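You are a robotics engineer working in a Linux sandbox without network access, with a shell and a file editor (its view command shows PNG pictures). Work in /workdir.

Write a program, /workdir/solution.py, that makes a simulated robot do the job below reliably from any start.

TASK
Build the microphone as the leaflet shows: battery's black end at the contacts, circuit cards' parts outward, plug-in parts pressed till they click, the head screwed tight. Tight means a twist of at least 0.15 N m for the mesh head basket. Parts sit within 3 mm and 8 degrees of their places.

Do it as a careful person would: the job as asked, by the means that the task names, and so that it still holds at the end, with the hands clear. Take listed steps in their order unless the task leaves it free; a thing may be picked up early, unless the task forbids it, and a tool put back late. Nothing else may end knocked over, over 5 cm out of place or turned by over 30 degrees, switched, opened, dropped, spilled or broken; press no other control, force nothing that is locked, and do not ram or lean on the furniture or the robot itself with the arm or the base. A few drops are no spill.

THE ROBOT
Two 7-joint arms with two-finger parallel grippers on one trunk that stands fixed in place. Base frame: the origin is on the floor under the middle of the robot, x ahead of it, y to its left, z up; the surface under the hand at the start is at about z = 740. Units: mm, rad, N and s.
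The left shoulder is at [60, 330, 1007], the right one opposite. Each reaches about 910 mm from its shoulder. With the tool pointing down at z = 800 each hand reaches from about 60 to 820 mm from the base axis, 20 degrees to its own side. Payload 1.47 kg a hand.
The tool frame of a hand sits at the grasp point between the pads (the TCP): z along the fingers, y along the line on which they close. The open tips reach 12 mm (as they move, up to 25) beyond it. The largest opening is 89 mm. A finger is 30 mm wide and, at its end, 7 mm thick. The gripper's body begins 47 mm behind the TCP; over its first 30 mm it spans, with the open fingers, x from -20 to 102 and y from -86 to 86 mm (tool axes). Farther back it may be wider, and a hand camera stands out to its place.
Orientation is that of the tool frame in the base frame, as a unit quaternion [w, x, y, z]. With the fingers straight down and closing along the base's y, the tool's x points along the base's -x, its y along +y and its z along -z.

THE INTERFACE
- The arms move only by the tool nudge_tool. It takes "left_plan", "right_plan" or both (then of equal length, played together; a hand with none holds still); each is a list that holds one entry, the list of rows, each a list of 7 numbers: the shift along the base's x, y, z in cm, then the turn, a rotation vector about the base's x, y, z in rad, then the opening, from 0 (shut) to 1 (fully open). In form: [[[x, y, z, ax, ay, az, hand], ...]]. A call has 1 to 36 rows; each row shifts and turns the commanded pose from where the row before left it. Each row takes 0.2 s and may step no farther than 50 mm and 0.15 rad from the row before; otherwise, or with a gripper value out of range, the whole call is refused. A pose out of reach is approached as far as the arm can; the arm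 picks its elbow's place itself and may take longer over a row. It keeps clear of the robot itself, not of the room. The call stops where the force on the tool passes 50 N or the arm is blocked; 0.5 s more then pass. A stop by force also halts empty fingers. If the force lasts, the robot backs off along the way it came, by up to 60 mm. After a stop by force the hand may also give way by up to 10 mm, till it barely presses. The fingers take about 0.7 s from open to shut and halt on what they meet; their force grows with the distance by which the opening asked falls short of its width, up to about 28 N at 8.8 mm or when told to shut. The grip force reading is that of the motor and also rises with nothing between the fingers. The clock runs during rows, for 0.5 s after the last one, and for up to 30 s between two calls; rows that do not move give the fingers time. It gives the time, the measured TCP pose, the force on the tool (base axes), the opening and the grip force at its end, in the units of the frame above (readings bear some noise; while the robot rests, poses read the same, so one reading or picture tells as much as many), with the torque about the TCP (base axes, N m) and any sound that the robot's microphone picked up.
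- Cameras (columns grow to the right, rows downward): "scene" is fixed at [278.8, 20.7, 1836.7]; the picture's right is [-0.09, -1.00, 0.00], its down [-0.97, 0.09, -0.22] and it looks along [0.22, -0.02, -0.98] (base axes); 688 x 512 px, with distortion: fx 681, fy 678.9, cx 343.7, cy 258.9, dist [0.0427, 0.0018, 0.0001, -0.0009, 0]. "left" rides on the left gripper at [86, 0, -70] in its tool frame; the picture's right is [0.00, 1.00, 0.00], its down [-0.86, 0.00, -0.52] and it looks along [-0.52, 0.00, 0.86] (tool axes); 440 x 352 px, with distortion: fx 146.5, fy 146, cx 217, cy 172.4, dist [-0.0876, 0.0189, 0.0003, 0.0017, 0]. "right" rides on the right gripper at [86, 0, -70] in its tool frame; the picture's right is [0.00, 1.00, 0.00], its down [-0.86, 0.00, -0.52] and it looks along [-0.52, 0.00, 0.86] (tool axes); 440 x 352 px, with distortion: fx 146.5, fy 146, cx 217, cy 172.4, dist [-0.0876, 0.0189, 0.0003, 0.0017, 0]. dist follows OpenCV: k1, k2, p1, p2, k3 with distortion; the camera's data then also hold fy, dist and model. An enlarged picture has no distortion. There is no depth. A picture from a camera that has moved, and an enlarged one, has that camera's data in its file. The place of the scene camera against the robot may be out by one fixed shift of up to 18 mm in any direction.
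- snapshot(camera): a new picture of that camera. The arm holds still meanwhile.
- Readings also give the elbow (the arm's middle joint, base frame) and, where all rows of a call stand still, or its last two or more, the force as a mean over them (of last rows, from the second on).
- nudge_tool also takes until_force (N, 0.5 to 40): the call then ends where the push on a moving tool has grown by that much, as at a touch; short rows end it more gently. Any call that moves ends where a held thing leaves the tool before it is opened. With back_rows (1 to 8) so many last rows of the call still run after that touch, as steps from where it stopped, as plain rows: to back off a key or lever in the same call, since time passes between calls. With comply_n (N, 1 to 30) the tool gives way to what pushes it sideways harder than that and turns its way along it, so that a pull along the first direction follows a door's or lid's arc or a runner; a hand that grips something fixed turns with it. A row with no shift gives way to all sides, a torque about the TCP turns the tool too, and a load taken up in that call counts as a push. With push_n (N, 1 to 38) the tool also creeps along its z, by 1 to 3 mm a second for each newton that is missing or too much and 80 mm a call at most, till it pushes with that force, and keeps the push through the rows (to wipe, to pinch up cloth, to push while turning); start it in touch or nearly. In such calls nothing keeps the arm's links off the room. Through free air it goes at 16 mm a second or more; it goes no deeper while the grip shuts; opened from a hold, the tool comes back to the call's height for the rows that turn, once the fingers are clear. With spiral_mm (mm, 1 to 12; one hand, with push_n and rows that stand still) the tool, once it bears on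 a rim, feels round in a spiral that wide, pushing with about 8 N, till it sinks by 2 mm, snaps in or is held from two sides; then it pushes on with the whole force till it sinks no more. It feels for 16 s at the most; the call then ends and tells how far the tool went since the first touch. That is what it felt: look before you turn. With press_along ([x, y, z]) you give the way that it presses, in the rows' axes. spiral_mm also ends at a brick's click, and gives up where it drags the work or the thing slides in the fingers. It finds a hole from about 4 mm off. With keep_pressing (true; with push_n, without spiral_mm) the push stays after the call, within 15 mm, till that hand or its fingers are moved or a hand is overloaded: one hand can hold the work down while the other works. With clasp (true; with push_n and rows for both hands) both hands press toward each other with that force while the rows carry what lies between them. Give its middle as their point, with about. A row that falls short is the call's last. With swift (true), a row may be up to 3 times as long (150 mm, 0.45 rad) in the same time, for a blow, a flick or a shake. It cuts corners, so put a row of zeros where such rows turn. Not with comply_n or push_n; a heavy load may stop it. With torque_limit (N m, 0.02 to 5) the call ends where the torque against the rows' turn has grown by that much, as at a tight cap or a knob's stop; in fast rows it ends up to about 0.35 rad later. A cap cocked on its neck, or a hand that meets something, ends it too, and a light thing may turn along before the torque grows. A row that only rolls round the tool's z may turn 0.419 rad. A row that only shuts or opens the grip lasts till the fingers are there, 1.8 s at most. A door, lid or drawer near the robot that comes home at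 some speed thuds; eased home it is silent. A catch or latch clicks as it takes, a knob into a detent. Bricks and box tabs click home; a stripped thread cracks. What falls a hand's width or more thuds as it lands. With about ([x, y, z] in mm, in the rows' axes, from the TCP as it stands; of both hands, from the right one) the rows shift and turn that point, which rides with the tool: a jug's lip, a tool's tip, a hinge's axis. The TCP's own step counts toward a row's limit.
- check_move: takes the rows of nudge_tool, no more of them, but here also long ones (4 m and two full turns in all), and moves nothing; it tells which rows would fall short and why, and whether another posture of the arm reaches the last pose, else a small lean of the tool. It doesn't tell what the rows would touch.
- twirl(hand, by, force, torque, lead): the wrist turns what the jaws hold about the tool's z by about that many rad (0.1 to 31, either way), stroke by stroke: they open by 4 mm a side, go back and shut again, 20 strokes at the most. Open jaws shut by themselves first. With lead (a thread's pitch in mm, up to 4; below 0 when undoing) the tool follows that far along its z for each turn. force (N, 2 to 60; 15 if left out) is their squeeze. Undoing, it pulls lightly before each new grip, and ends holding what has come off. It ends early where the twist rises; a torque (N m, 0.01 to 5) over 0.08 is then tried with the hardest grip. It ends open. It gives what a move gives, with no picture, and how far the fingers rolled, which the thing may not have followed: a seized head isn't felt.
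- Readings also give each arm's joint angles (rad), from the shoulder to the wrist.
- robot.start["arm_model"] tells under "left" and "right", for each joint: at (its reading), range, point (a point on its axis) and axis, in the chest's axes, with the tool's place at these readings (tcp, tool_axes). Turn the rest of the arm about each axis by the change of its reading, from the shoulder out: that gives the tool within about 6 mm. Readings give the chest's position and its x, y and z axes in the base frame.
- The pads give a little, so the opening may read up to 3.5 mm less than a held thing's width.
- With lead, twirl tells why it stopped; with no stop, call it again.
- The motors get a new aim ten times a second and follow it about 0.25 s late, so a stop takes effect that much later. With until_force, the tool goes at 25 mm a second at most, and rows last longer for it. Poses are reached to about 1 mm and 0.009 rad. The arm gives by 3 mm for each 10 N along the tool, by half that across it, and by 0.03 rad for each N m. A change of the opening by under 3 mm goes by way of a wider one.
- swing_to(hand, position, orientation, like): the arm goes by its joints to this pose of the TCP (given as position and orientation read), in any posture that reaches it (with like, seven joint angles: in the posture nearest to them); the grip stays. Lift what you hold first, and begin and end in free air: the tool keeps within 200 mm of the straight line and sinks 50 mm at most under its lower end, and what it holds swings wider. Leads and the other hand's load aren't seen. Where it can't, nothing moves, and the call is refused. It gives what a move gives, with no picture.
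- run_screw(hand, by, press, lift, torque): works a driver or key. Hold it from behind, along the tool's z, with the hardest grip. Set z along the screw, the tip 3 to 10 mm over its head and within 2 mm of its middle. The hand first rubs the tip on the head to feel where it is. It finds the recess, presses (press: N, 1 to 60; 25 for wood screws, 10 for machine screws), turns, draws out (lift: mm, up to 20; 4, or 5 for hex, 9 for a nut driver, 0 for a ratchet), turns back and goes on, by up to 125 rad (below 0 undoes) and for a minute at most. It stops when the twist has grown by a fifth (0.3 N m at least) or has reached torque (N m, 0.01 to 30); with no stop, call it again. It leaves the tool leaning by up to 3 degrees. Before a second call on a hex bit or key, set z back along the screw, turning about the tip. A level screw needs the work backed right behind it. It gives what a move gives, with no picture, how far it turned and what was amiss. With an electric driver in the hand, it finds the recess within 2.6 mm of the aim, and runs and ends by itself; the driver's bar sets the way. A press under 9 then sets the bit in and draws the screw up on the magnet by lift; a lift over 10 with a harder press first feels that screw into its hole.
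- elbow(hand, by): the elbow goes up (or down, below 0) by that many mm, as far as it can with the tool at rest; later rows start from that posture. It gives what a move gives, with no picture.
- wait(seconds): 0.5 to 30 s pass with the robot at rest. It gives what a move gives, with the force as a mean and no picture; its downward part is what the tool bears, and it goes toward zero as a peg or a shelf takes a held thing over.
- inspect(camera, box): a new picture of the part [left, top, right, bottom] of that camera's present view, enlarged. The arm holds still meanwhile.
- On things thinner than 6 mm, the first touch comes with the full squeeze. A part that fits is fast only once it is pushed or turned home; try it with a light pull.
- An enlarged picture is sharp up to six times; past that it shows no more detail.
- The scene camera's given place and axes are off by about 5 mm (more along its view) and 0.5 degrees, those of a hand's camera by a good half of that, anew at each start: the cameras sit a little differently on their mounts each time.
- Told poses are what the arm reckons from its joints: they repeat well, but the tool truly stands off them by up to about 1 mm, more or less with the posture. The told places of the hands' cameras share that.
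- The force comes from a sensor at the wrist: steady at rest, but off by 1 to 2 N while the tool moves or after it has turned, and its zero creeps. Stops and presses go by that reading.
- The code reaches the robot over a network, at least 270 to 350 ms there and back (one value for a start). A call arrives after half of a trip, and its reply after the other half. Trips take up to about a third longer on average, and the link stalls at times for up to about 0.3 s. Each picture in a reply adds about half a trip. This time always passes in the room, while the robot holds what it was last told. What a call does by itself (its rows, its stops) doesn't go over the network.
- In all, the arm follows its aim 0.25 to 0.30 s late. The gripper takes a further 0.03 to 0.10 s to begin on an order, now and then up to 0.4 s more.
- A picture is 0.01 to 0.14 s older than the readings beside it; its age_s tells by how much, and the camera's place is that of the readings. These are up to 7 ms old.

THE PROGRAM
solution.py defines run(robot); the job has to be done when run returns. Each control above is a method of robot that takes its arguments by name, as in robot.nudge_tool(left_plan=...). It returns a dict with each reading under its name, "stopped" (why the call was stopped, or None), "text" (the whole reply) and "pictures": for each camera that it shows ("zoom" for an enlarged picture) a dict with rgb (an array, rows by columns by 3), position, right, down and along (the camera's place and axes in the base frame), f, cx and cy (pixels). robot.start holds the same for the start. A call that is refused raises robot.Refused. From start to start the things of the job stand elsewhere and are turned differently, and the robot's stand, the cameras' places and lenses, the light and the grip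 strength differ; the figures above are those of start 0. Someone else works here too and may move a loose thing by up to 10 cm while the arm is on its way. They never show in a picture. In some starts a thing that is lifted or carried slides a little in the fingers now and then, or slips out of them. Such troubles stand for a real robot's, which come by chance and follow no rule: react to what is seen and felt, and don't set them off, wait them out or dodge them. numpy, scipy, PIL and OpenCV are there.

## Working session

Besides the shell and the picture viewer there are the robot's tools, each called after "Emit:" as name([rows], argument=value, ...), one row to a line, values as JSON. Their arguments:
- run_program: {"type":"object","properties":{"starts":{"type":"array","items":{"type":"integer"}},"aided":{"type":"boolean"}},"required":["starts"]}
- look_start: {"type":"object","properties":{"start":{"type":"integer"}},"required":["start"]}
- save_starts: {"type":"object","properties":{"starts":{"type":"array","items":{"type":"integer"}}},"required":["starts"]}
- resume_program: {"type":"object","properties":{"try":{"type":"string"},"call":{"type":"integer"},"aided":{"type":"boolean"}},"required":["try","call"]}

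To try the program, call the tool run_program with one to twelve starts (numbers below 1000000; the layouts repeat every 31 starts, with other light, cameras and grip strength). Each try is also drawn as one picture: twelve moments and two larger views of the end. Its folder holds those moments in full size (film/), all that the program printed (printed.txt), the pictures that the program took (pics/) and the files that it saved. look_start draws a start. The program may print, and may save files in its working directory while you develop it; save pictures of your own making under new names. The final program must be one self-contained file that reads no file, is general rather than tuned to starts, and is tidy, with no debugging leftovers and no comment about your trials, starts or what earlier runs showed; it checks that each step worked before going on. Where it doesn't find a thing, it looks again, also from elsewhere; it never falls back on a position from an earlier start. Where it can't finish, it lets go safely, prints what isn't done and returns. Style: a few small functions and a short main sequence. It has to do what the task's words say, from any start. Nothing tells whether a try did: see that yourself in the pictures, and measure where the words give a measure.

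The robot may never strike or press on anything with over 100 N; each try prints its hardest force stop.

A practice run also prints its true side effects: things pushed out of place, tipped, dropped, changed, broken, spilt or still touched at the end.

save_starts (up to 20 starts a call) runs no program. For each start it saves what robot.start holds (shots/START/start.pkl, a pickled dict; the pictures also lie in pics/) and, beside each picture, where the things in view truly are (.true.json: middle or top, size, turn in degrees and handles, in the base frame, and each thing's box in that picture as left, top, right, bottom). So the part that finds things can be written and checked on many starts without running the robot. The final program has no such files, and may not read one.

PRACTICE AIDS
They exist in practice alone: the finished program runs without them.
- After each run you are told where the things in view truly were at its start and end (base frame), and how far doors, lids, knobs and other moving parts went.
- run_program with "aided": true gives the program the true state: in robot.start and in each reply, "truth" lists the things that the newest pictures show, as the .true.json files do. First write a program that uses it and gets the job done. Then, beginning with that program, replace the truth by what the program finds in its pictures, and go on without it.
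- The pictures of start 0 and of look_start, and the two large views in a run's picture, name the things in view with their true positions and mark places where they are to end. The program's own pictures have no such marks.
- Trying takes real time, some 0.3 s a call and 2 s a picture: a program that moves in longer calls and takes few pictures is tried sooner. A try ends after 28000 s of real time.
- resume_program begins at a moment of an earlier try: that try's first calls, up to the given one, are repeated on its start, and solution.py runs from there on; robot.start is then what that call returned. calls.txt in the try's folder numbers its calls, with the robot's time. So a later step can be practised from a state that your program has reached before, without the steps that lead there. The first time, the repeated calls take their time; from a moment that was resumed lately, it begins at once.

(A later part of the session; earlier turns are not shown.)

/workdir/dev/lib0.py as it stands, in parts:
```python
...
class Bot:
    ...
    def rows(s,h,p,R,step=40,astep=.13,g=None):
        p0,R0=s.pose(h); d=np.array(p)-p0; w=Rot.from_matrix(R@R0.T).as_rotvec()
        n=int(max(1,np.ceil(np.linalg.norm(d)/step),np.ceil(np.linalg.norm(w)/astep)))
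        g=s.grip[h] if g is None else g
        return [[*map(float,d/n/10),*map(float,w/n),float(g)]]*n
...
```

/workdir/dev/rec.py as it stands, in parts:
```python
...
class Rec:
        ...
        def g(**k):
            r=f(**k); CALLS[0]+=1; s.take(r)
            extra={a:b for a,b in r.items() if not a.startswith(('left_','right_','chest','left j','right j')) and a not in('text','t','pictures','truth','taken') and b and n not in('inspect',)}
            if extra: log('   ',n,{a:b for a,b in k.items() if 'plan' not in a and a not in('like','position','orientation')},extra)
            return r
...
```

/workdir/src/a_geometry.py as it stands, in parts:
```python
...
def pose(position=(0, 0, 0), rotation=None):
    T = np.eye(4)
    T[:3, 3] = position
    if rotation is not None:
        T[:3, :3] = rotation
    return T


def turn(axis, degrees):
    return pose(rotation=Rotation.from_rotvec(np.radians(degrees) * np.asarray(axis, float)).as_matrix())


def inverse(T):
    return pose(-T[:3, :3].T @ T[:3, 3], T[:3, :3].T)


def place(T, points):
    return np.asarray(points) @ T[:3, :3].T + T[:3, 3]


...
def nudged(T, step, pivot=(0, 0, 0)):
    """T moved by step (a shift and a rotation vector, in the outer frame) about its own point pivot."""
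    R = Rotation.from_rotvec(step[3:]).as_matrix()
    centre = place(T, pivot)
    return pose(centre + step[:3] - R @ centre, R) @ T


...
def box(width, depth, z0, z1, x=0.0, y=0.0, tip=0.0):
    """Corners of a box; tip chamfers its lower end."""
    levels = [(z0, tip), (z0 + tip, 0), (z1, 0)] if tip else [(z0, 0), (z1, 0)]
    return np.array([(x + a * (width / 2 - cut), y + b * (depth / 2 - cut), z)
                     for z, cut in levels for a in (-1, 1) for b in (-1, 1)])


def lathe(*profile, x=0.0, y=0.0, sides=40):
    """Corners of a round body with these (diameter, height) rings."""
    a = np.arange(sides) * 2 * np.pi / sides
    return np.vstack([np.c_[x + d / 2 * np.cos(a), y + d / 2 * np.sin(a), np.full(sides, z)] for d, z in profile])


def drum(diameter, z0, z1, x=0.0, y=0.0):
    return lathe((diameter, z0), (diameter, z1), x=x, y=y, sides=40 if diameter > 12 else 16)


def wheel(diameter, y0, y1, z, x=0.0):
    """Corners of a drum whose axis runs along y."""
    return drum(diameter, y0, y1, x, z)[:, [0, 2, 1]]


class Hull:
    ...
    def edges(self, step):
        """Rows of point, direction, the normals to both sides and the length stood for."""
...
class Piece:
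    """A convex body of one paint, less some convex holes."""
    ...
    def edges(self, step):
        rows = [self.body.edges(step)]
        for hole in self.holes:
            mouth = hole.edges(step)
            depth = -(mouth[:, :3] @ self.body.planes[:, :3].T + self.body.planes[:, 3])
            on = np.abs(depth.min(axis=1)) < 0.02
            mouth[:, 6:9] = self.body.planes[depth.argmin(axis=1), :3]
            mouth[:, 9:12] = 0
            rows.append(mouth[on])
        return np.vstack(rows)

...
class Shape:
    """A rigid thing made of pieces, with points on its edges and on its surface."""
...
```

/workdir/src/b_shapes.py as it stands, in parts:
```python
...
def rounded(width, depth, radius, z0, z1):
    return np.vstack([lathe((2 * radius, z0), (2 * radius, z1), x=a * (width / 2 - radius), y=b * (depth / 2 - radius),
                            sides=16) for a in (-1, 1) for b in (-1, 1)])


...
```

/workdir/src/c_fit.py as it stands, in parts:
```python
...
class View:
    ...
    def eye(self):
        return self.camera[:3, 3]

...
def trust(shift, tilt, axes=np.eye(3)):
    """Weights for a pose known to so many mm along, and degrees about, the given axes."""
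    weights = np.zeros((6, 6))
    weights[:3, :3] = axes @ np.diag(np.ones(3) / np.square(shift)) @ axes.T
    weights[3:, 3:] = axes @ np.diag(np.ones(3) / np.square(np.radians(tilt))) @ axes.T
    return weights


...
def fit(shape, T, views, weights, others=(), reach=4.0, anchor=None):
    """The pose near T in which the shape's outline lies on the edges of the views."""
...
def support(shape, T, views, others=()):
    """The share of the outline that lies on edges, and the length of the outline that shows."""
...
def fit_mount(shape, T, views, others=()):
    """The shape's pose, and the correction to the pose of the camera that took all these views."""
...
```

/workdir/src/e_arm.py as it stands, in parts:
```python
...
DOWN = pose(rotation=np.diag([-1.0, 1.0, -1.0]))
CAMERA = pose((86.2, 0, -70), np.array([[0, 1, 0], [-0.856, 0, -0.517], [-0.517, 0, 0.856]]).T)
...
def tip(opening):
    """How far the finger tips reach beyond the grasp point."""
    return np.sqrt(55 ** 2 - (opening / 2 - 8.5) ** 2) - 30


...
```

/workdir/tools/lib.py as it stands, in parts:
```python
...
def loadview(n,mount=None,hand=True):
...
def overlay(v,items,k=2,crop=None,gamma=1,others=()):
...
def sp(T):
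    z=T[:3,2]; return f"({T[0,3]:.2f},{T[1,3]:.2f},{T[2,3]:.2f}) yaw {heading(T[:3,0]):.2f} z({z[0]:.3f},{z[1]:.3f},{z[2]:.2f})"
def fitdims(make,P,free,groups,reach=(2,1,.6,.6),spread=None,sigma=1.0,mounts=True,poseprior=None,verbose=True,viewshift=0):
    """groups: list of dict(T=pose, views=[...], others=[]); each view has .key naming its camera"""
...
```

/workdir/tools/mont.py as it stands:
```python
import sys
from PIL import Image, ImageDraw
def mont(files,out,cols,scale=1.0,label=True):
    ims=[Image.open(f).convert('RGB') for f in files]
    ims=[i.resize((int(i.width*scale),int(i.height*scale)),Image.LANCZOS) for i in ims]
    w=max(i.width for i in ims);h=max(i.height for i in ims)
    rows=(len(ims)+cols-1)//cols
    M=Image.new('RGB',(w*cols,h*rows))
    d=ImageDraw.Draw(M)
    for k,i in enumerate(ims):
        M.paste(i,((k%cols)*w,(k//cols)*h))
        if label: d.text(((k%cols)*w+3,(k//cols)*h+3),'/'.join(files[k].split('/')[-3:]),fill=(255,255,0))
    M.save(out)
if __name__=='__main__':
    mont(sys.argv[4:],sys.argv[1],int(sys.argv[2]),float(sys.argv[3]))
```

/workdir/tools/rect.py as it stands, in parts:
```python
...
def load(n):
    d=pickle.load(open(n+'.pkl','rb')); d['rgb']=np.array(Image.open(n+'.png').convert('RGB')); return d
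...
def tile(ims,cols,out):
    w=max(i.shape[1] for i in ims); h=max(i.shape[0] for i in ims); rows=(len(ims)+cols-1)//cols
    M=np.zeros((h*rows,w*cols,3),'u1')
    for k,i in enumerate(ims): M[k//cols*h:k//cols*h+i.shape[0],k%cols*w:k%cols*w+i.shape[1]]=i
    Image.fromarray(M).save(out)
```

View /workdir/view/a.png

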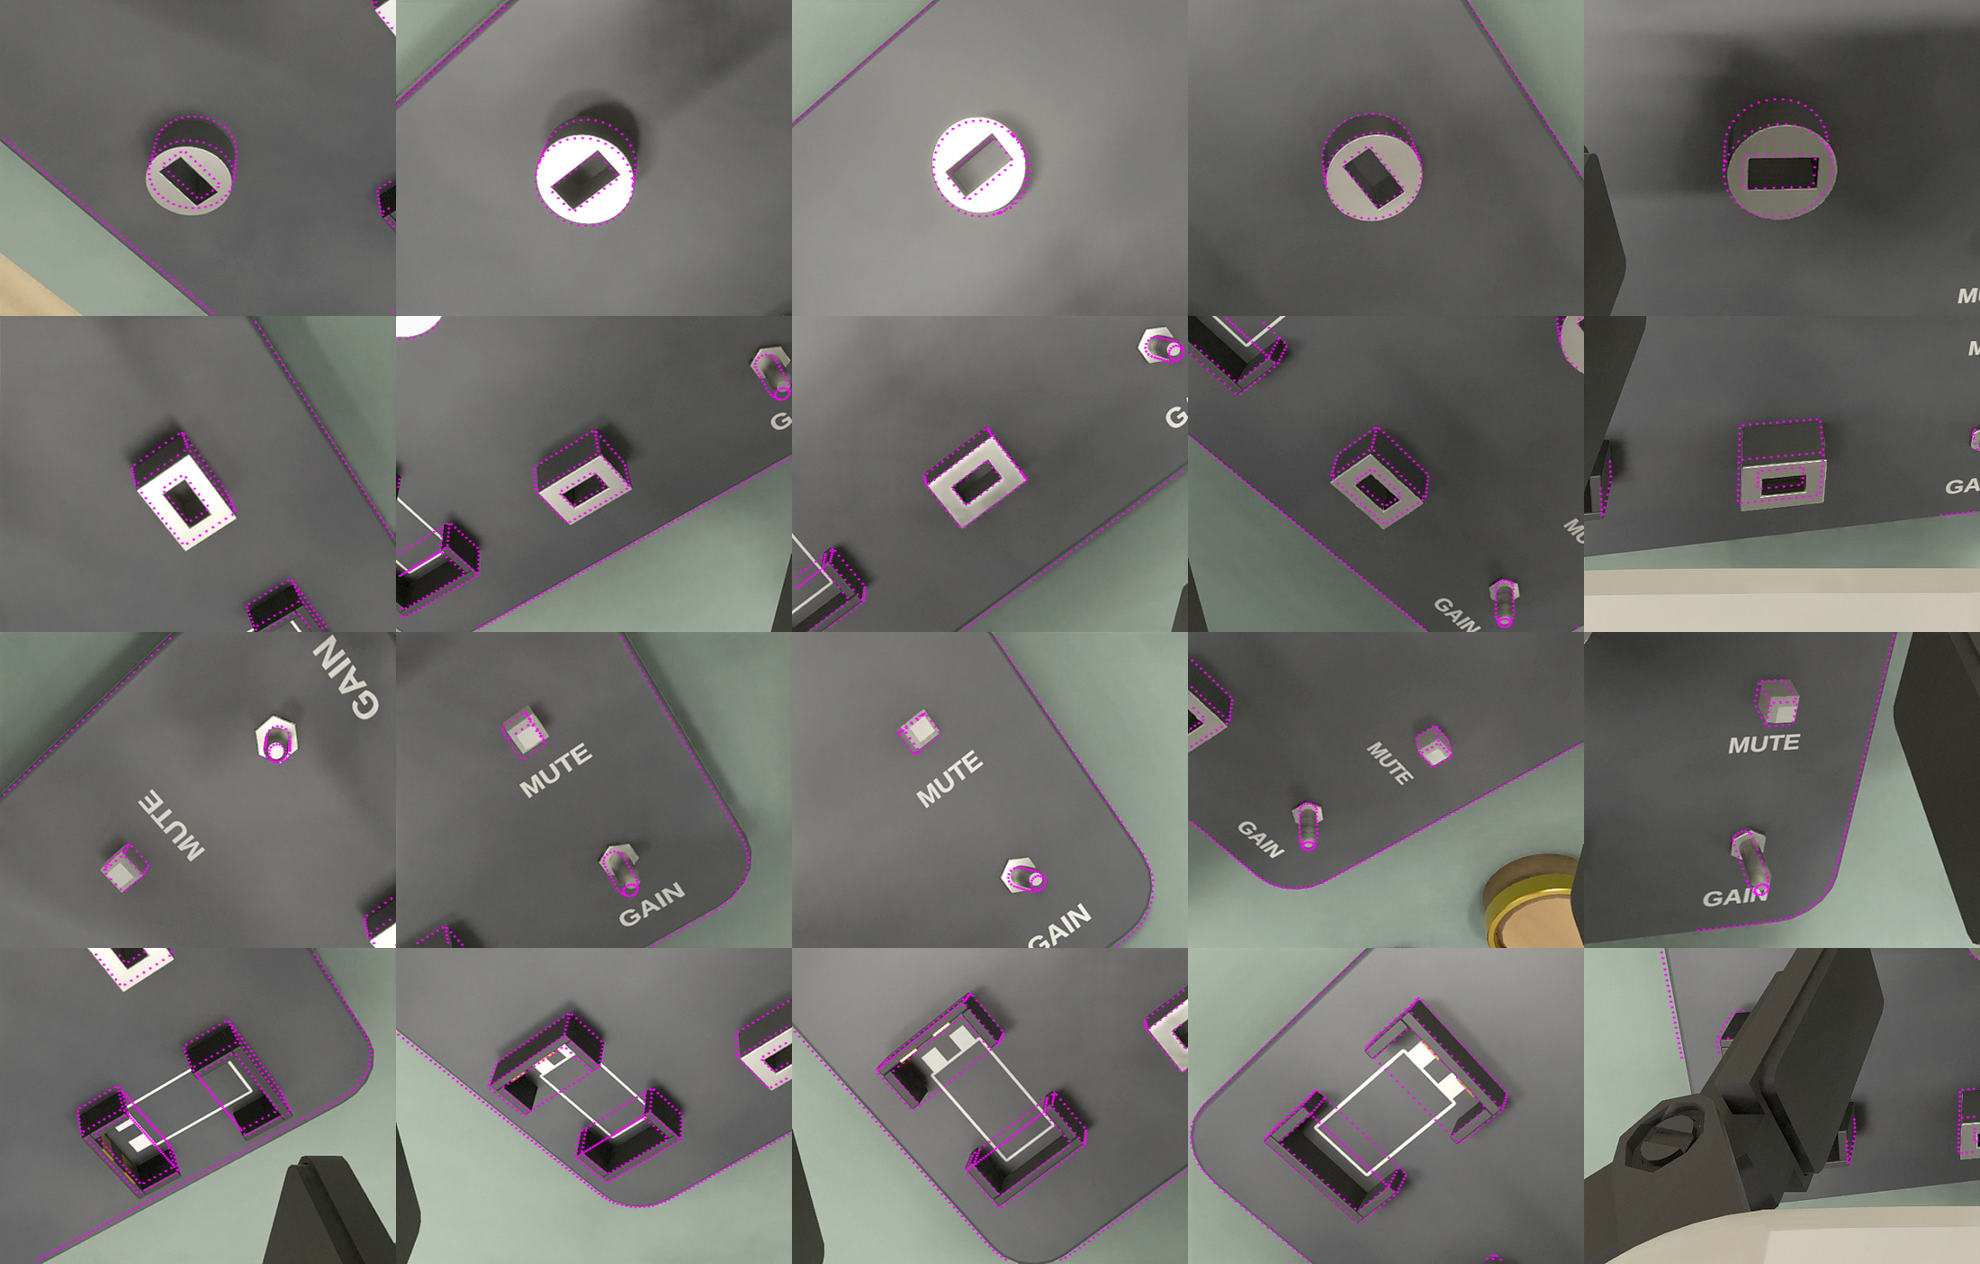

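```bash
cd /workdir && python3 - <<'EOF'
s=open('src/a_geometry.py').read()
s=s.replace("""        rows = [self.body.edges(step)]
        for hole in self.holes:
            mouth = hole.edges(step)
            depth = -(mouth[:, :3] @ self.body.planes[:, :3].T + self.body.planes[:, 3])
            on = np.abs(depth.min(axis=1)) < 0.02
""","""        rows = [self.body.edges(step)]
        for hole in self.holes:
            rows[0] = rows[0][hole.depth(rows[0][:, :3]) < -0.01]
            mouth = hole.edges(step)
            depth = -(mouth[:, :3] @ self.body.planes[:, :3].T + self.body.planes[:, 3])
            on = (np.sum(np.abs(depth) < 0.01, axis=1) == 1) & (depth.min(axis=1) > -0.01)
""")
open('src/a_geometry.py','w').write(s)
EOF
cat > /tmp/a.py <<'EOF'
exec(open('/workdir/tools/lib.py').read())
R='runs/007_start4/'
P=dict(W=199.6,D=169.6,r=18,top=22,pd=26,ph=14,px=0,py=40,sw=17,sd=9,kw=24,kd=17,kh=13,ky=-45,kx=0,hw=13,hd=7,mw=8,mh=10,mt=5,mc=2,mx=66,my=5,gd=6,gh=17,gt=3.5,gc=2,gx=66,gy=-48,nd=12,nh=2,bw=34,bl=57,bh=12,bx=-66,by=-25,bt=3,be=16)
def make(p):
    globals().update({'_'+k:v for k,v in p.items()}); t=_top
    bay=[Piece('slate',box(_bw,_be,t,t+_bh,_bx,_by+s*(_bl-_be)/2),box(_bw-2*_bt,_be-_bt,t,t+_bh,_bx,_by+s*((_bl-_be)/2-_bt/2))) for s in(-1,1)]
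    return Shape(Piece('slate',rounded(_W,_D,_r,0,t)),Piece('steel',drum(_pd,t,t+_ph,_px,_py),box(_sw,_sd,t,t+_ph,_px,_py)),
      Piece('steel',box(_kw,_kd,t,t+_kh,_kx,_ky),box(_hw,_hd,t,t+_kh,_kx,_ky)),
      Piece('grey',np.vstack([box(_mw,_mw,t,t+_mh-_mc,_mx,_my),box(_mt,_mt,t+_mh-.5,t+_mh,_mx,_my)])),
      Piece('steel',lathe((_gd,t),(_gd,t+_gh-_gc),(_gt,t+_gh),x=_gx,y=_gy,sides=16)),Piece('steel',lathe((_nd,t),(_nd,t+_nh),x=_gx,y=_gy,sides=6)),*bay)
G=[]
for h in('left','right'):
  T=pose((550,-60,749))@turn(Z,-90)
  vs=[loadview(f[:-4]) for f in sorted(glob.glob(R+h+'?.pkl'))]
  T,M=fit_mount(make(P),T,vs)
  if h=='left': ds=[loadview(f[:-4],CAMERA@M) for f in sorted(glob.glob(R+'detail*.pkl'))]; vs+=ds
  for v in vs: v.key=h
  G.append(dict(T=T,views=vs))
P,M=fitdims(make,P,[k for k in P if k not in('px',)],G,reach=(3,2,2,1,1,.6,.6),viewshift=.4)
print(sp(G[0]['T']),sp(G[1]['T']))
print(np.array([v.sh for g in G for v in g['views'][:9]]).T)
s=make(P)
tile([overlay(ds[k*4+j],[(s,G[0]['T'])],1.8,gamma=.7,crop=(place(G[0]['T'],[[0,40,28],[0,-45,28],[66,-20,28],[-66,-25,28]][j]),[20,20,42,36][j])) for j in range(4) for k in (0,2,3,5)],4,'view/a.png')
EOF
python3 /tmp/a.py
```

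```text
W=198.67 D=168.89 r=17.79 top=25.90 pd=25.88 ph=13.73 py=40.19 sw=16.70 sd=8.60 kw=23.57 kd=16.68 kh=14.13 ky=-44.75 kx=0.06 hw=12.88 hd=6.69 mw=7.99 mh=8.97 mt=5.42 mc=2.56 mx=66.27 my=5.15 gd=5.87 gh=14.99 gt=3.67 gc=3.11 gx=66.23 gy=-47.95 nd=11.32 nh=1.70 bw=33.40 bl=57.09 bh=12.00 bx=-66.09 by=-25.00 bt=2.92 be=16.38
left [0.47 0.72 0.67] [ 0.23 -0.18  0.06]
right [ 0.73  1.44 -0.06] [ 0.27 -0.25  0.05]
(550.49,-59.53,746.52) yaw -89.95 z(-0.003,-0.001,1.00) (549.21,-59.81,746.83) yaw -90.09 z(0.000,0.002,1.00)
[[ 0.67  0.07 -0.11  0.64 -0.37  0.71  0.2  -0.16  0.12 -0.03 -0.28  0.    0.59 -0.14 -0.02  0.31 -0.   -0.43]
 [-1.3   0.27  0.49  0.69 -0.63  0.36 -0.22 -0.05 -0.24  0.66 -0.5   0.15 -0.03 -0.28  0.27  0.03 -0.09 -0.18]
 [ 0.26  0.35 -1.05  0.44  0.4   0.93  0.32 -0.45 -0.35  0.24  0.12 -1.09  0.71  0.55 -0.93  1.04 -0.19 -0.46]]
```

View /workdir/view/a.png

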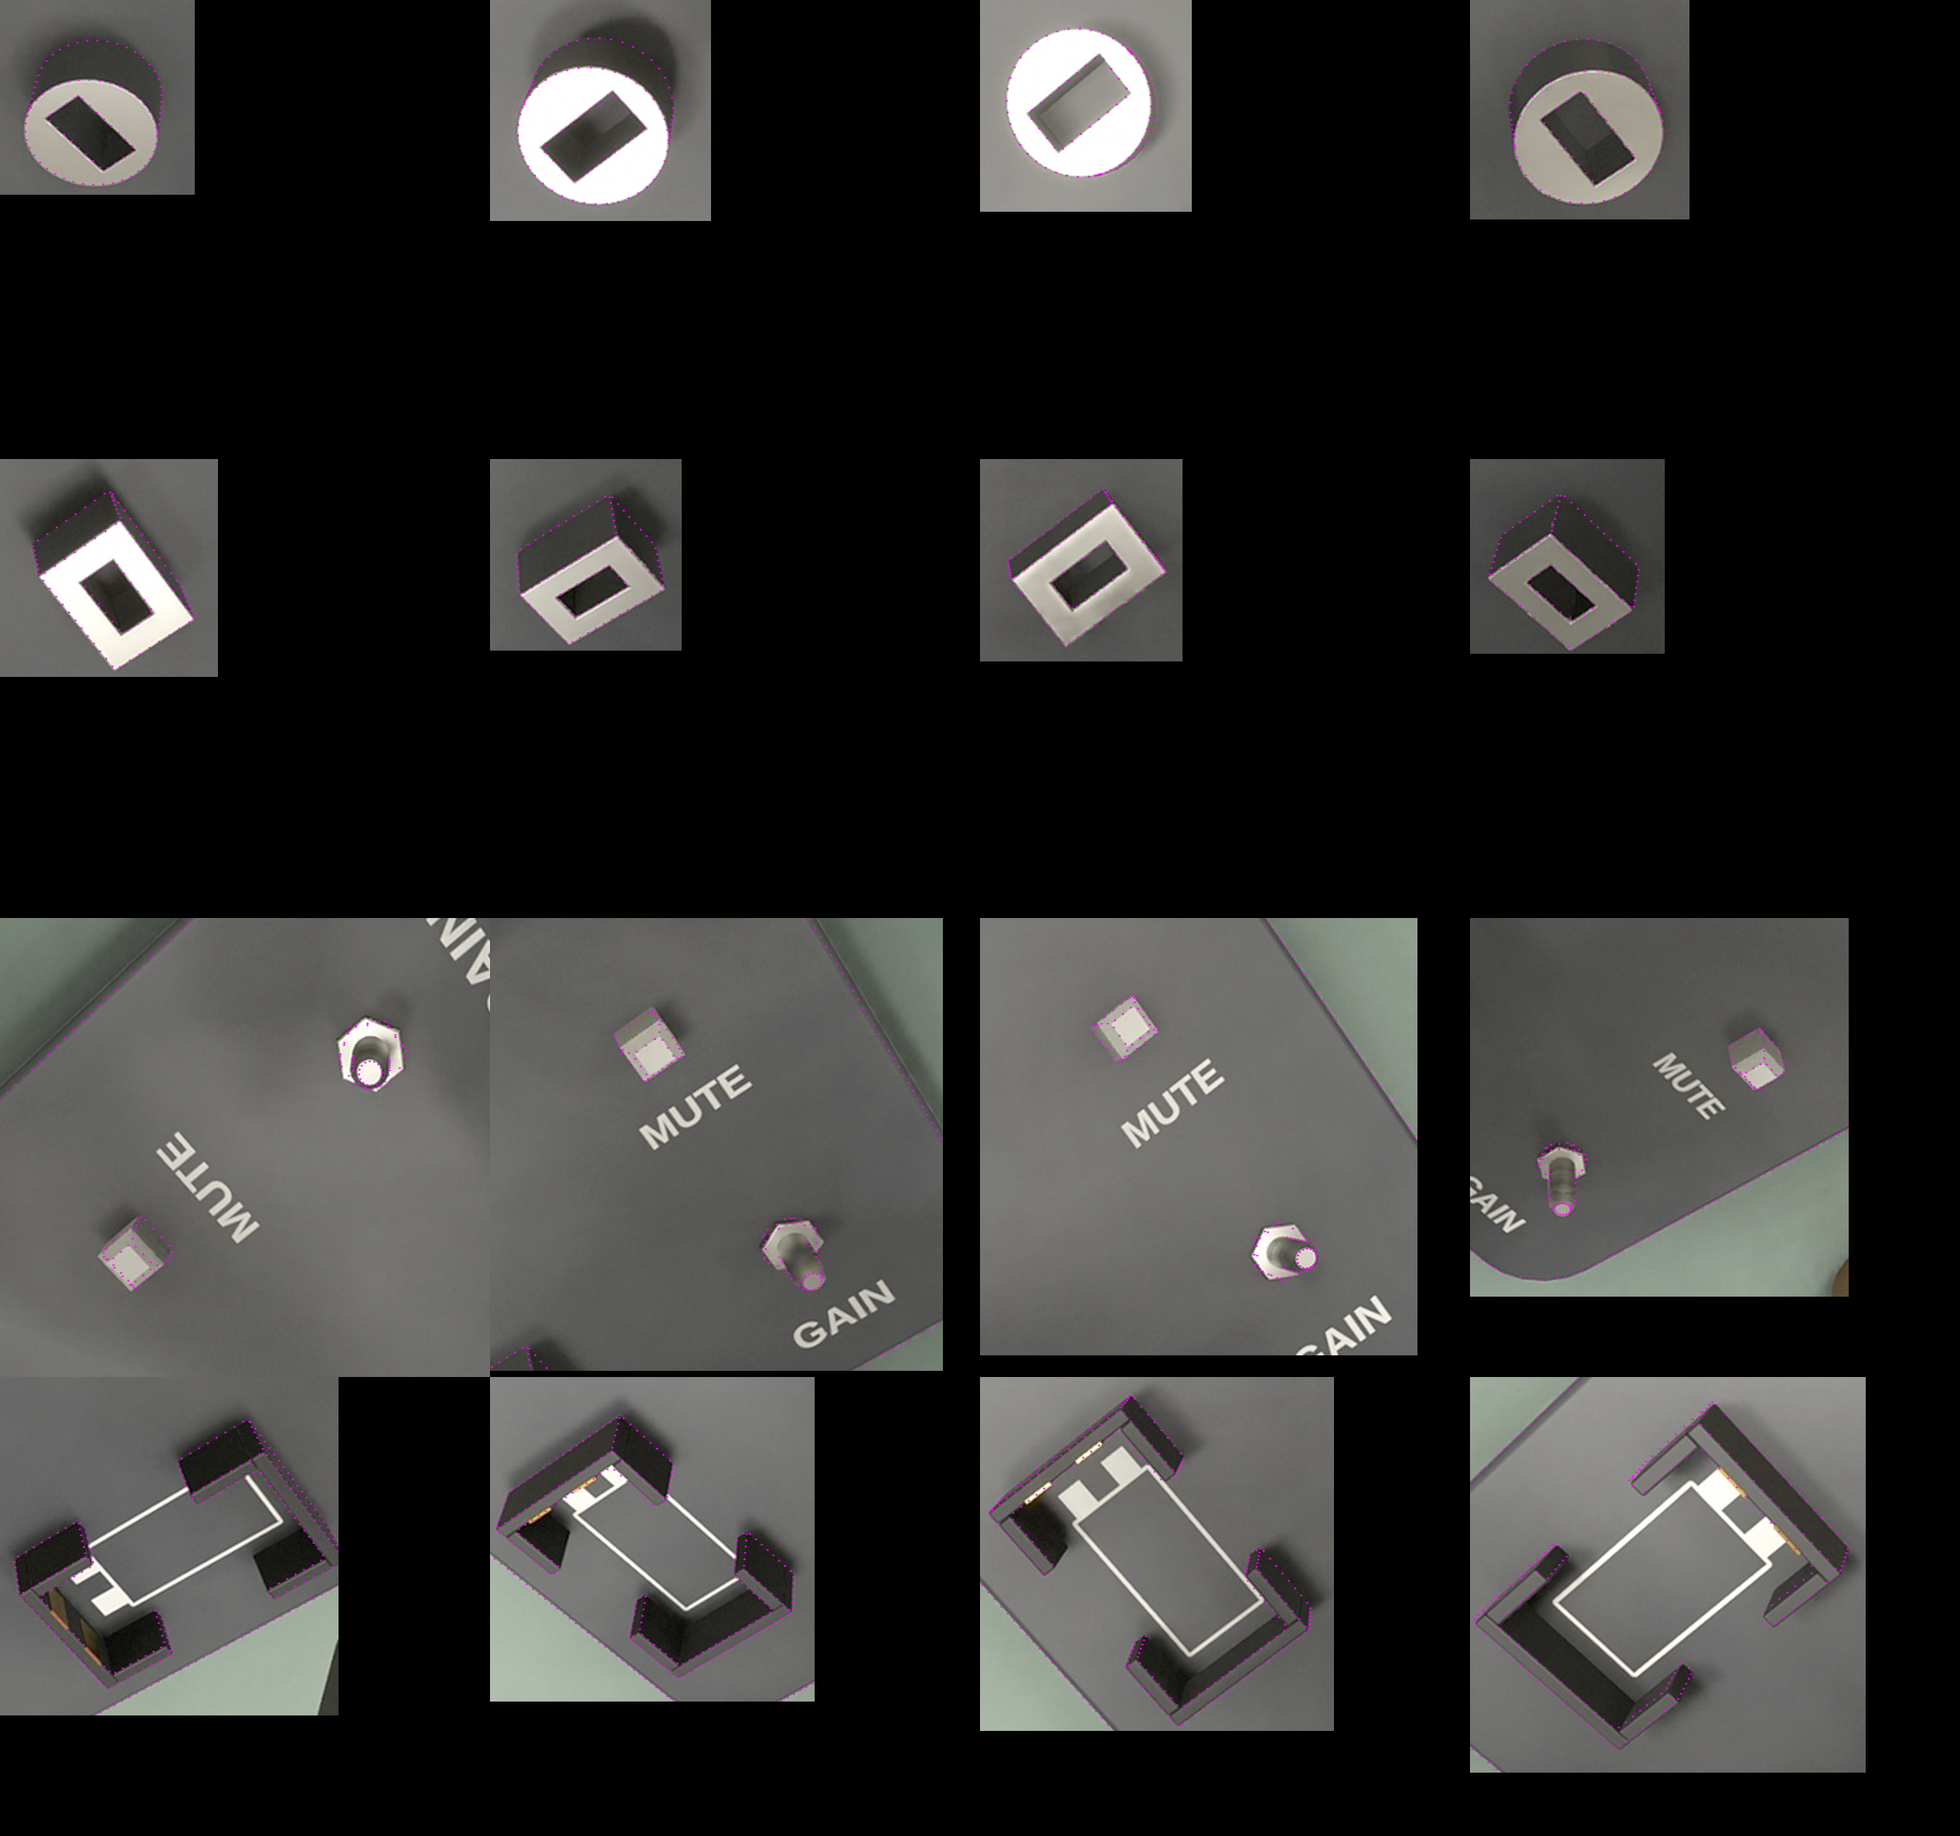

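```bash
cd /workdir && cat dev/studio.py && python3 -c "
import pickle
d=pickle.load(open('runs/006_start4/deck_0.pkl','rb')); print({k:(v if k!='truth' else '...') for k,v in d.items()})" && sed -n 1,80p dev/lib0.py | grep -n "def " 
```

```text
def turn(b,h,p,yaw):
    # yaw the short or the long way, as the wrist allows
    q,R=b.pose(h); y0=np.degrees(np.arctan2((R@DOWN.T)[1,0],(R@DOWN.T)[0,0]))
    b.move(h,p,Rz(yaw)@DOWN)
def run(robot):
    b=Bot(robot); b.park()
    # name, index, width, closing axis in the part's frame (deg from local x), depth of the grip
    jobs={'left':[('battery cover',0,41,0,7),('nine volt',0,26,0,7),('deck',0,44,90,5),('frame',0,15,90,16),('tube',0,48,None,10),('card',0,2,90,9),('saddle',0,13,90,7),('capsule saddle',None,0,0,0),('microphone capsule',0,30,0,7),('rubber',0,44,None,6)],
          'right':[('knob',0,26,None,7),('basket',0,50,None,35),('mute',0,18,0,6),('brass',0,52,None,6),('pop',0,14,90,12)]}
    for h,sg in(('left',1),('right',-1)):
        o='right' if h=='left' else 'left'
        P=np.array([420,110*sg,1000.]); 
        R=camR([0,sg,0],[0,0,-1]); C=P+[0,-235*sg,0]
        b.swing(o,C-R@CAM,R)
        for name,k,w,ax,dep in jobs[h]:
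            if k is None: continue
            t=b.thing(name,k); c=np.array(t['centre']); top=t['foot_top_z'][1]
            yaw=45*sg if ax is None else sg*((sg*(t['yaw']+ax-90)+10)%180-10)
            Rg=Rz(yaw)@DOWN; g=np.array([c[0],c[1],top-dep+tip(w)])
            if name=='microphone capsule': g[:2]+=5*np.array([-np.sin(np.radians(t['yaw'])),np.cos(np.radians(t['yaw']))])*-1
            hi=1010 if name!='pop' else 1060
            op=min(1,(w+16)/88.8)
            b.move(h,[g[0],g[1],hi],Rg,g=op); b.move(h,g+[0,0,25],Rg); b.move(h,g,Rg,step=10,until_force=8)
            r=b.setgrip(h,0); log(name,'grip',r[h+'_opening'],r[h+'_finger_force'],r[h+'_wrist_force'],r[h+'_position'],g)
            nm=name.replace(' ','')
            b.snap(h,f'{nm}_ownfull')
            b.move(h,g+[0,0,30],Rg,step=10); b.move(h,[g[0],g[1],hi],Rg)
            r=b.upd(robot.wait(seconds=.5)); f0=r[h+'_wrist_force']
            H=t['foot_top_z'][1]-t['foot_top_z'][0]; off=tip(w)-dep+H/2
            size=max(t['size'])*1.25
            Q=P+[0,0,off]
            b.move(h,[Q[0],Q[1],max(hi,Q[2])],Rg)
            for a in(0,45,90):
                b.move(h,Q,Rz(a*sg)@DOWN); b.zoomat(o,P,size,f'{nm}_{a}')
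            if name in('pop','frame'):
                b.move(h,Q+[0,0,H/2-15],Rz(90*sg)@DOWN); b.zoomat(o,P,60,f'{nm}_lo90')
                b.move(h,Q+[0,0,H/2-15],DOWN); b.zoomat(o,P,60,f'{nm}_lo0')
            b.zoomat(h,b.pose(h)[0]-[0,0,off],size,f'{nm}_own')
            if name!='pop':
                Rb=Rx(-80*sg)@Rz(90*sg)@DOWN; bot=off+H/2
                b.move(h,Q+[0,40*sg,0],Rz(90*sg)@DOWN)
                b.move(h,P+[0,-30*sg,0]-Rb[:,2]*bot,Rb); b.zoomat(o,P+[0,-30*sg,0],max(t['size'][:2])*1.2,f'{nm}_bot')
                b.move(h,Q+[0,40*sg,0],Rz(90*sg)@DOWN)
            b.move(h,[g[0],g[1],hi],Rg); b.move(h,g+[0,0,25],Rg); b.move(h,g+[0,0,.3],Rg,step=10,until_force=5)
            r=b.setgrip(h,op); r=b.upd(robot.wait(seconds=.5)); log(name,'load',f0,r[h+'_wrist_force'])
            b.move(h,[g[0],g[1],hi],Rg)
        b.move(h,[300,400*sg,1080],DOWN,g=1)
        b.swing(o,[300,-400*sg,1080],DOWN,like=robot.start[o+'_joint angles'])
{'position': array([ 420.6, -125.5,  999.1]), 'right': array([-1.    , -0.0028, -0.0015]), 'down': array([-0.0015, -0.0017,  1.    ]), 'along': array([-0.0028,  1.    ,  0.0017]), 'f': 873.6, 'cx': 220.5, 'cy': 171.7, 'age_s': 0.042, 'cam': 'right', 'truth': '...', 'read': {'left_position': [420.3, 109.9, 1028.2], 'left_orientation': [0.001, 0.002, 1.0, -0.002], 'left_wrist_force': [0.0, 1.1, -1.3], 'left_wrist_torque': [-0.15, -0.01, 0.0], 'left_opening': 42.8, 'left_finger_force': 22.1, 'left_joint angles': [2.058, -0.726, -1.141, 2.026, -0.651, 1.485, -2.049], 'left_elbow': [185.0, 464.8, 1241.0], 'right_position': [420.1, -20.5, 1037.4], 'right_orientation': [-0.348, 0.616, -0.615, -0.348], 'right_wrist_force': [-0.7, -4.3, 0.9], 'right_wrist_torque': [0.21, -0.05, -0.07], 'right_opening': 88.8, 'right_finger_force': 0.1, 'right_joint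 angles': [0.435, -0.25, -0.059, 2.381, 1.232, 0.991, 1.213], 'right_elbow': [42.0, -342.0, 1304.0], 'left_mean force': [-0.08, 0.02, -0.67], 'right_mean force': [-0.45, -4.24, 0.83]}}
5:def quat2R(q): return Rot.from_quat([q[1],q[2],q[3],q[0]]).as_matrix()
6:def R2quat(R):
8:def rv(v): return Rot.from_rotvec(v).as_matrix()
9:def Rz(d): return rv([0,0,np.radians(d)])
10:def Ry(d): return rv([0,np.radians(d),0])
11:def Rx(d): return rv([np.radians(d),0,0])
15:    def __init__(s,robot):
18:    def upd(s,r):
22:    def pose(s,h): return np.array(s.last[h+'_position']),quat2R(s.last[h+'_orientation'])
23:    def rows(s,h,p,R,step=40,astep=.13,g=None):
28:    def move(s,h,p,R=None,step=40,g=None,**kw):
38:    def swing(s,h,p,R,like=None):
41:    def setgrip(s,h,g,n=1):
44:    def park(s,hands=('left','right')):
49:    def snap(s,cam,name=None):
51:    def zoom(s,cam,box,name=None):
53:    def keep(s,pic,cam,name,r):
60:    def pix(s,h,X):
65:    def zoomat(s,h,X,size,name=None):
69:    def thing(s,name,k=0):
71:def scenepix(p,X):
74:def camR(look,up):
78:def tip(w): return -30+np.sqrt(55**2-(w/2-8.5)**2)
80:def log(*a): print(*a,file=LOG,flush=True)
```

```bash
cd /workdir && R=runs/006_start4; python3 tools/mont.py view/a.png 5 0.9 $(for n in frame deck saddle microphonecapsule basket; do for k in 0 45 90 bot own; do echo $R/${n}_$k.png; done; done)
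```

```text
(no output)
```

View /workdir/view/a.png

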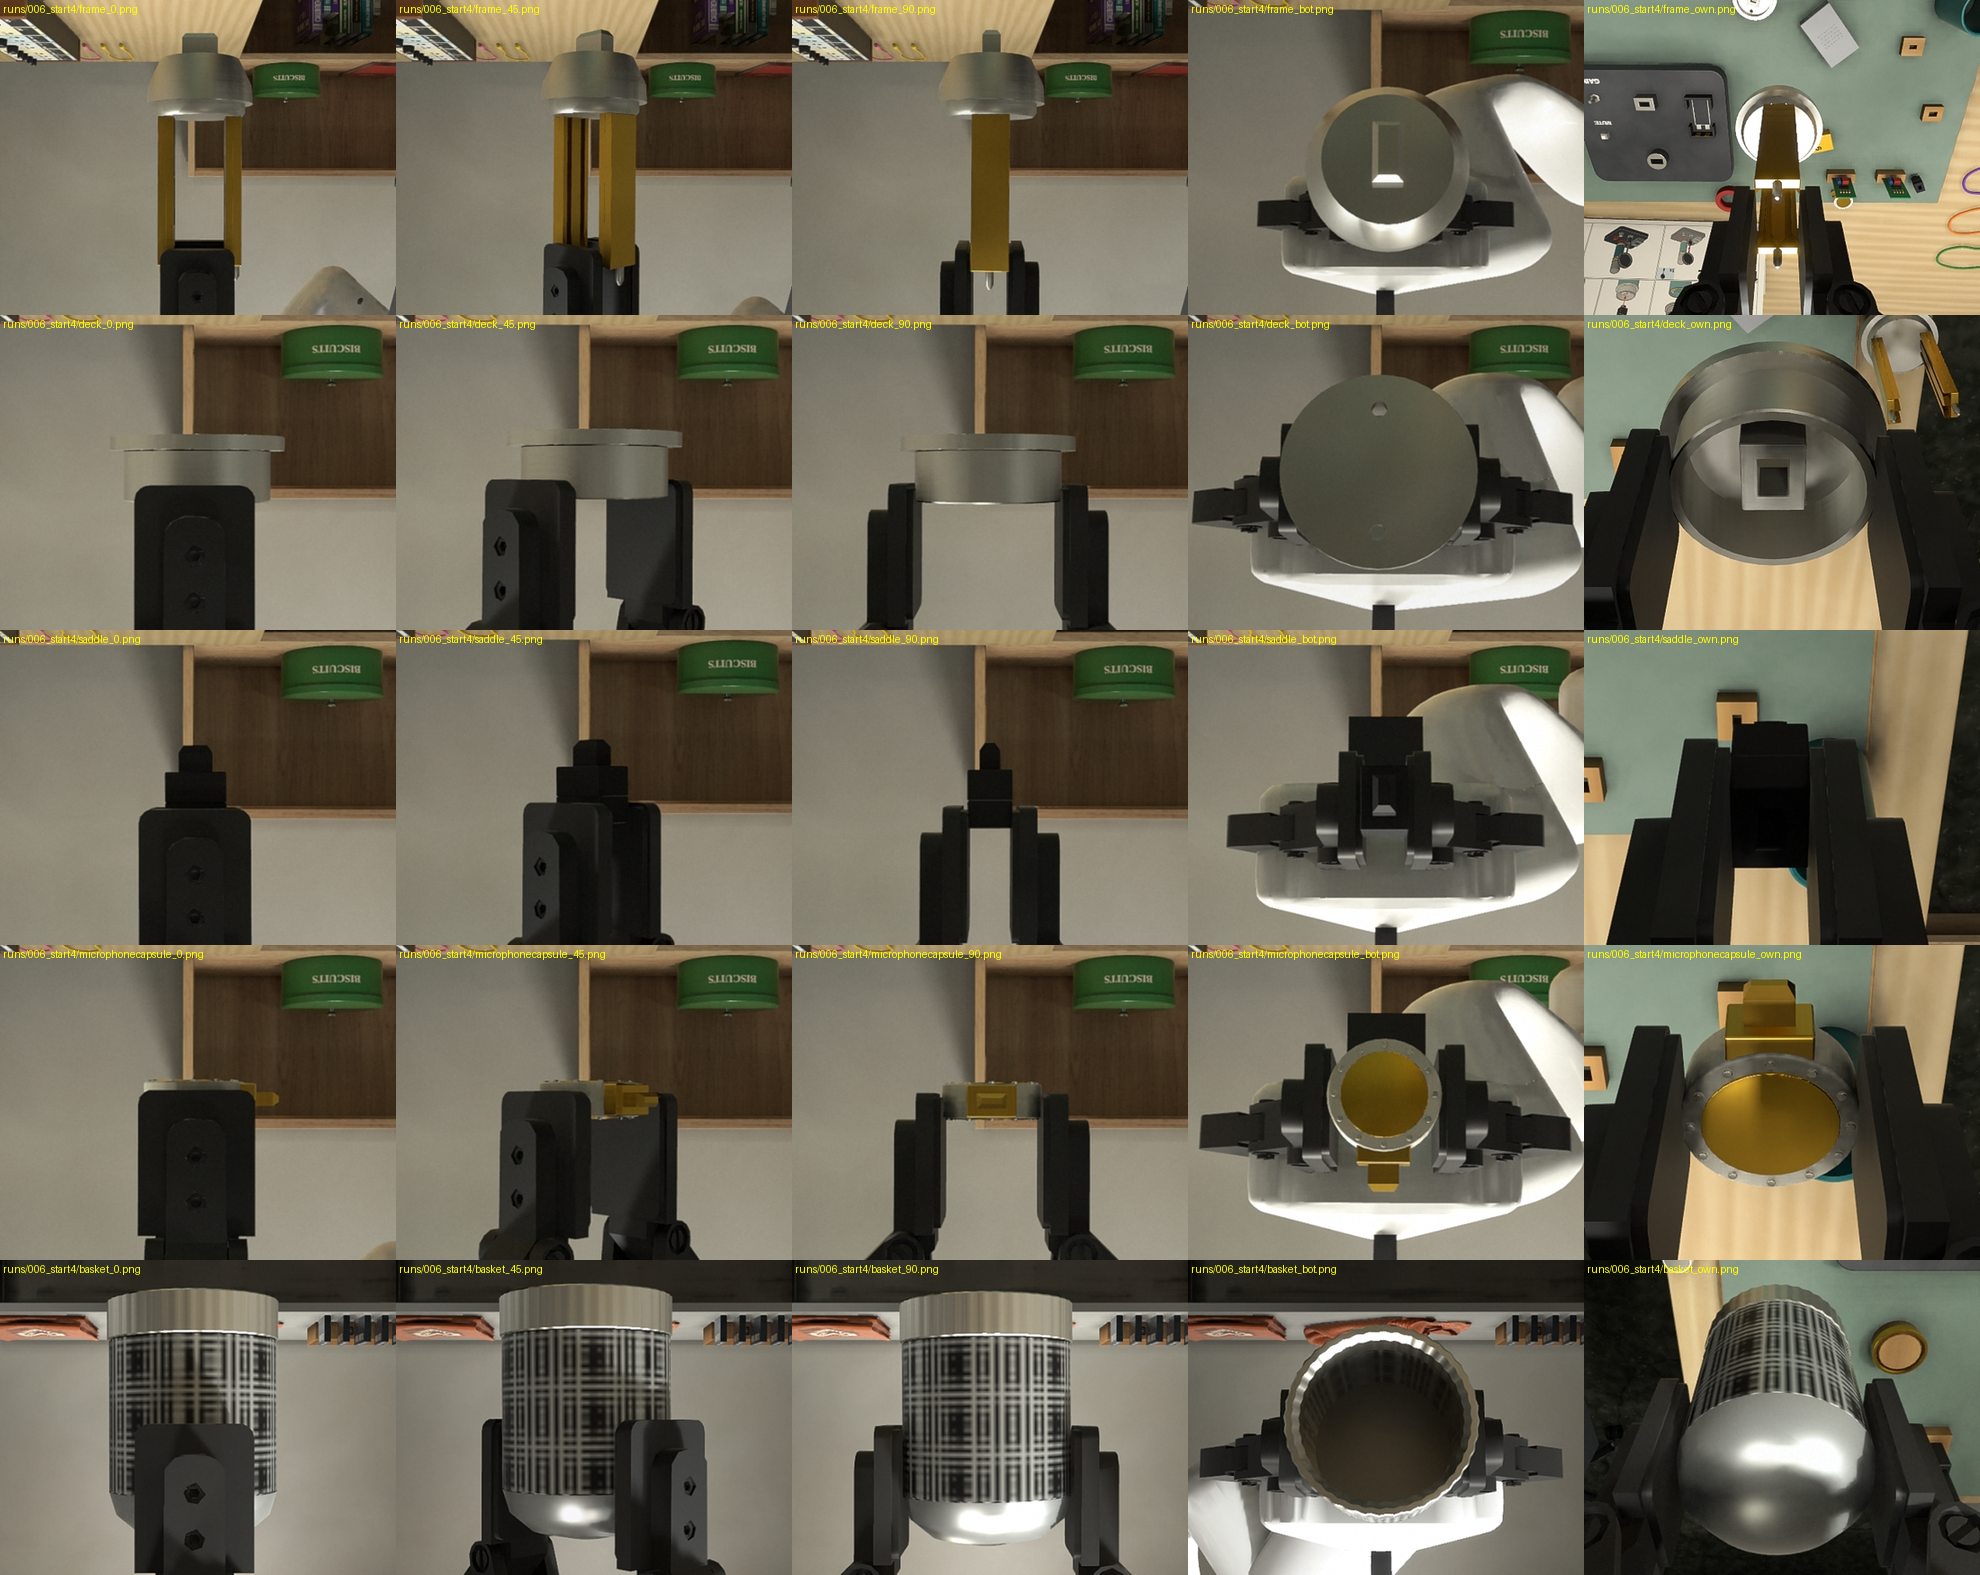

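```bash
cd /workdir && cat > tools/parts.py <<'EOF'
exec(open('/workdir/tools/lib.py').read())
R='runs/006_start4/'
MT={'left':nudged(np.eye(4),np.r_[.47,.72,.67,np.radians([.23,-.18,.06])]),'right':nudged(np.eye(4),np.r_[.73,1.44,-.06,np.radians([.27,-.25,.05])])}
def pads(o):
    return Shape(*[Piece('black',box(33,7,tip(o)-42,tip(o)+.5,y=s*(o/2+3.4))) for s in(-1,1)])
def views(n,h,tags=('0','45','90','bot','own')):
    out=[]
    for t in tags:
        v=loadview(R+f'{n}_{t}'); r=v.d['read']; w,*x=r[h+'_orientation']; tool=pose(r[h+'_position'],Rotation.from_quat([*x,w]).as_matrix())
        v.camera=inverse(tool)@v.camera@MT[v.d['cam']]; v.key=None; v.op=r[h+'_opening']; v.blockers=[(pads(v.op),np.eye(4))]; out.append(v)
    return out
class Q(dict):
    __getattr__=dict.__getitem__
def go(n,h,make,P,T,fixed=(),tags=('0','45','90','bot','own'),reach=(2,1,1,.6,.6)):
    vs=views(n,h,tags); mk=lambda p:make(Q(p)); s=mk(P)
    if not isinstance(T,np.ndarray):
        dep,yaw=T; T=pose((0,0,tip(vs[0].op)-dep+s.size[2]))@turn(Z,yaw)@DOWN
    T=fit(s,T,vs,trust(4,4),reach=4)
    G=[dict(T=T,views=vs)]
    print(n,end=': '); P,_=fitdims(mk,P,[k for k in P if k not in fixed],G,reach=reach,viewshift=.6,mounts=False,sigma=.8)
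    print('    ',sp(G[0]['T']),'op',vs[0].op,np.round([support(mk(P),G[0]['T'],[v])[0] for v in vs],2))
    return [overlay(v,[(mk(P),G[0]['T'])],.9,gamma=.7) for v in vs]
EOF
cat > /tmp/a.py <<'EOF'
exec(open('/workdir/tools/parts.py').read())
ims=[]
def frame(p): return Shape(Piece('steel',box(p.pw,p.pd,0,p.ph,tip=p.pc)),Piece('steel',lathe((p.d0,p.ph),(p.d1,p.z1),(p.d2,p.z2))),Piece('steel',lathe((p.d3,p.z2),(p.d3,p.z3),(p.d4,p.z4))),
  *[Piece('gold',box(p.rw,p.rd,p.z4,p.rz,x=p.rx*s),box(p.sd,p.sw,p.z4,p.rz,(p.rx-p.rw/2+p.sd/2)*s,p.sy),box(p.sd,p.sw,p.z4,p.rz,(p.rx-p.rw/2+p.sd/2)*s,-p.sy)) for s in(-1,1)],
  *[Piece('steel',lathe((p.nd,p.rz),(p.nd,p.H-p.nc),(p.nt,p.H),x=p.nx*s,sides=12)) for s in(-1,1)])
ims+=go('frame','left',frame,dict(pw=16,pd=8,ph=11,pc=2,d0=36,d1=46,z1=25,d2=48,z2=33,d3=41,z3=37,d4=37,z4=39,rw=7,rd=16,rz=104,rx=15.5,sd=3,sw=2.8,sy=3.5,nd=3.4,H=112,nc=2,nt=1.5,nx=16.5),(16,0),fixed=['H'],tags=('0','45','90','lo0','lo90','own'))
def deck(p): return Shape(Piece('steel',drum(p.d,0,p.h),drum(p.hd,0,p.h,p.hx),drum(p.hd,0,p.h,-p.hx)),Piece('steel',drum(p.cd,p.h,p.H),drum(p.ci,p.h,p.H)),Piece('steel',box(p.bw,p.bd,p.h,p.bz),box(p.sw,p.sd,p.h,p.bz)))
ims+=go('deck','left',deck,dict(d=52,h=4,hd=4.2,hx=16.5,cd=43,ci=39,H=19,bw=19,bd=14,bz=13,sw=11,sd=7),(5,0))+[ims[0]*0]
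def saddle(p): return Shape(Piece('black',box(p.pw,p.pd,0,p.ph,tip=p.pc)),Piece('black',box(p.w,p.d,p.ph,p.H),box(p.sw,p.sd,18,p.H)))
ims+=go('saddle','left',saddle,dict(pw=10,pd=6,ph=8,pc=1.5,w=18,d=13,H=25,sw=8.7,sd=4.7),(7,0))+[ims[0]*0]
def caps(p): return Shape(Piece('gold',box(p.pw,p.pd,0,p.ph,tip=p.pc)),Piece('gold',box(p.w,p.d,p.ph,p.z)),Piece('steel',wheel(p.D,-p.t/2,p.t/2,p.c)),Piece('gold',wheel(p.g,-p.t/2-.1,p.t/2+.1,p.c)))
T=pose((0,0,tip(30)-7+5),np.array([[0,1,0],[0,0,-1],[-1,0,0]]).T)@pose((0,0,-25))
ims+=go('microphonecapsule','left',caps,dict(pw=8,pd=4,ph=6,pc=1,w=14,d=9,z=12,D=30,t=10,c=25,g=23),T)+[ims[0]*0]
def bask(p): return Shape(Piece('steel',drum(p.d,0,p.h),drum(p.i,0,p.h)),Piece('mesh',drum(p.m,p.h,p.z)),Piece('steel',lathe((p.m,p.z),(p.a,64),(p.b,68),(p.c,71),(14,p.H))))
ims+=go('basket','right',bask,dict(d=51.6,h=12,i=45,m=51,z=60,a=48,b=42,c=32,H=73),(35,0))
tile(ims,6,'view/a.png')
EOF
python3 /tmp/a.py
```

```text
frame: pw=15.89 pd=7.96 ph=12.17 pc=2.03 d0=35.91 d1=46.93 z1=24.37 d2=47.99 z2=32.20 d3=41.18 z3=37.15 d4=36.98 z4=38.28 rw=7.10 rd=15.87 rz=104.00 rx=14.72 sd=2.96 sw=2.68 sy=4.22 nd=3.44 nc=1.90 nt=1.59 nx=16.41
     (-0.02,-0.47,121.67) yaw -179.41 z(-0.003,-0.009,-1.00) op 16.1 [0.69 0.82 0.69 0.45 0.74 0.36]
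deck: d=51.48 h=4.12 hd=4.27 hx=16.43 cd=43.19 ci=41.48 H=18.37 bw=18.40 bd=13.60 bz=13.13 sw=10.65 sd=6.70
     (-0.03,-1.16,38.37) yaw 179.91 z(-0.004,0.003,-1.00) op 42.8 [0.72 0.59 0.73 0.82 0.67]
saddle: pw=9.92 pd=6.02 ph=8.01 pc=1.83 w=17.58 d=12.88 H=24.84 sw=8.71 sd=4.82
     (-0.29,-1.52,44.25) yaw -179.56 z(0.004,-0.002,-1.00) op 12.9 [0.9  0.76 0.92 0.7  0.57]
microphonecapsule: pw=7.90 pd=4.05 ph=6.74 pc=1.28 w=13.68 d=8.91 z=11.31 D=29.44 t=8.93 c=25.12 g=22.75
     (23.39,-1.24,22.64) yaw 89.79 z(-0.999,0.004,0.04) op 29.9 [0.7  0.7  0.66 0.85 0.76]
basket: d=50.82 h=11.77 i=47.03 m=50.01 z=58.06 a=47.13 b=41.57 c=32.23 H=73.00
     (1.19,-1.92,58.04) yaw 178.48 z(0.003,0.010,-1.00) op 51.3 [0.78 0.62 0.55 0.77 0.71]
```

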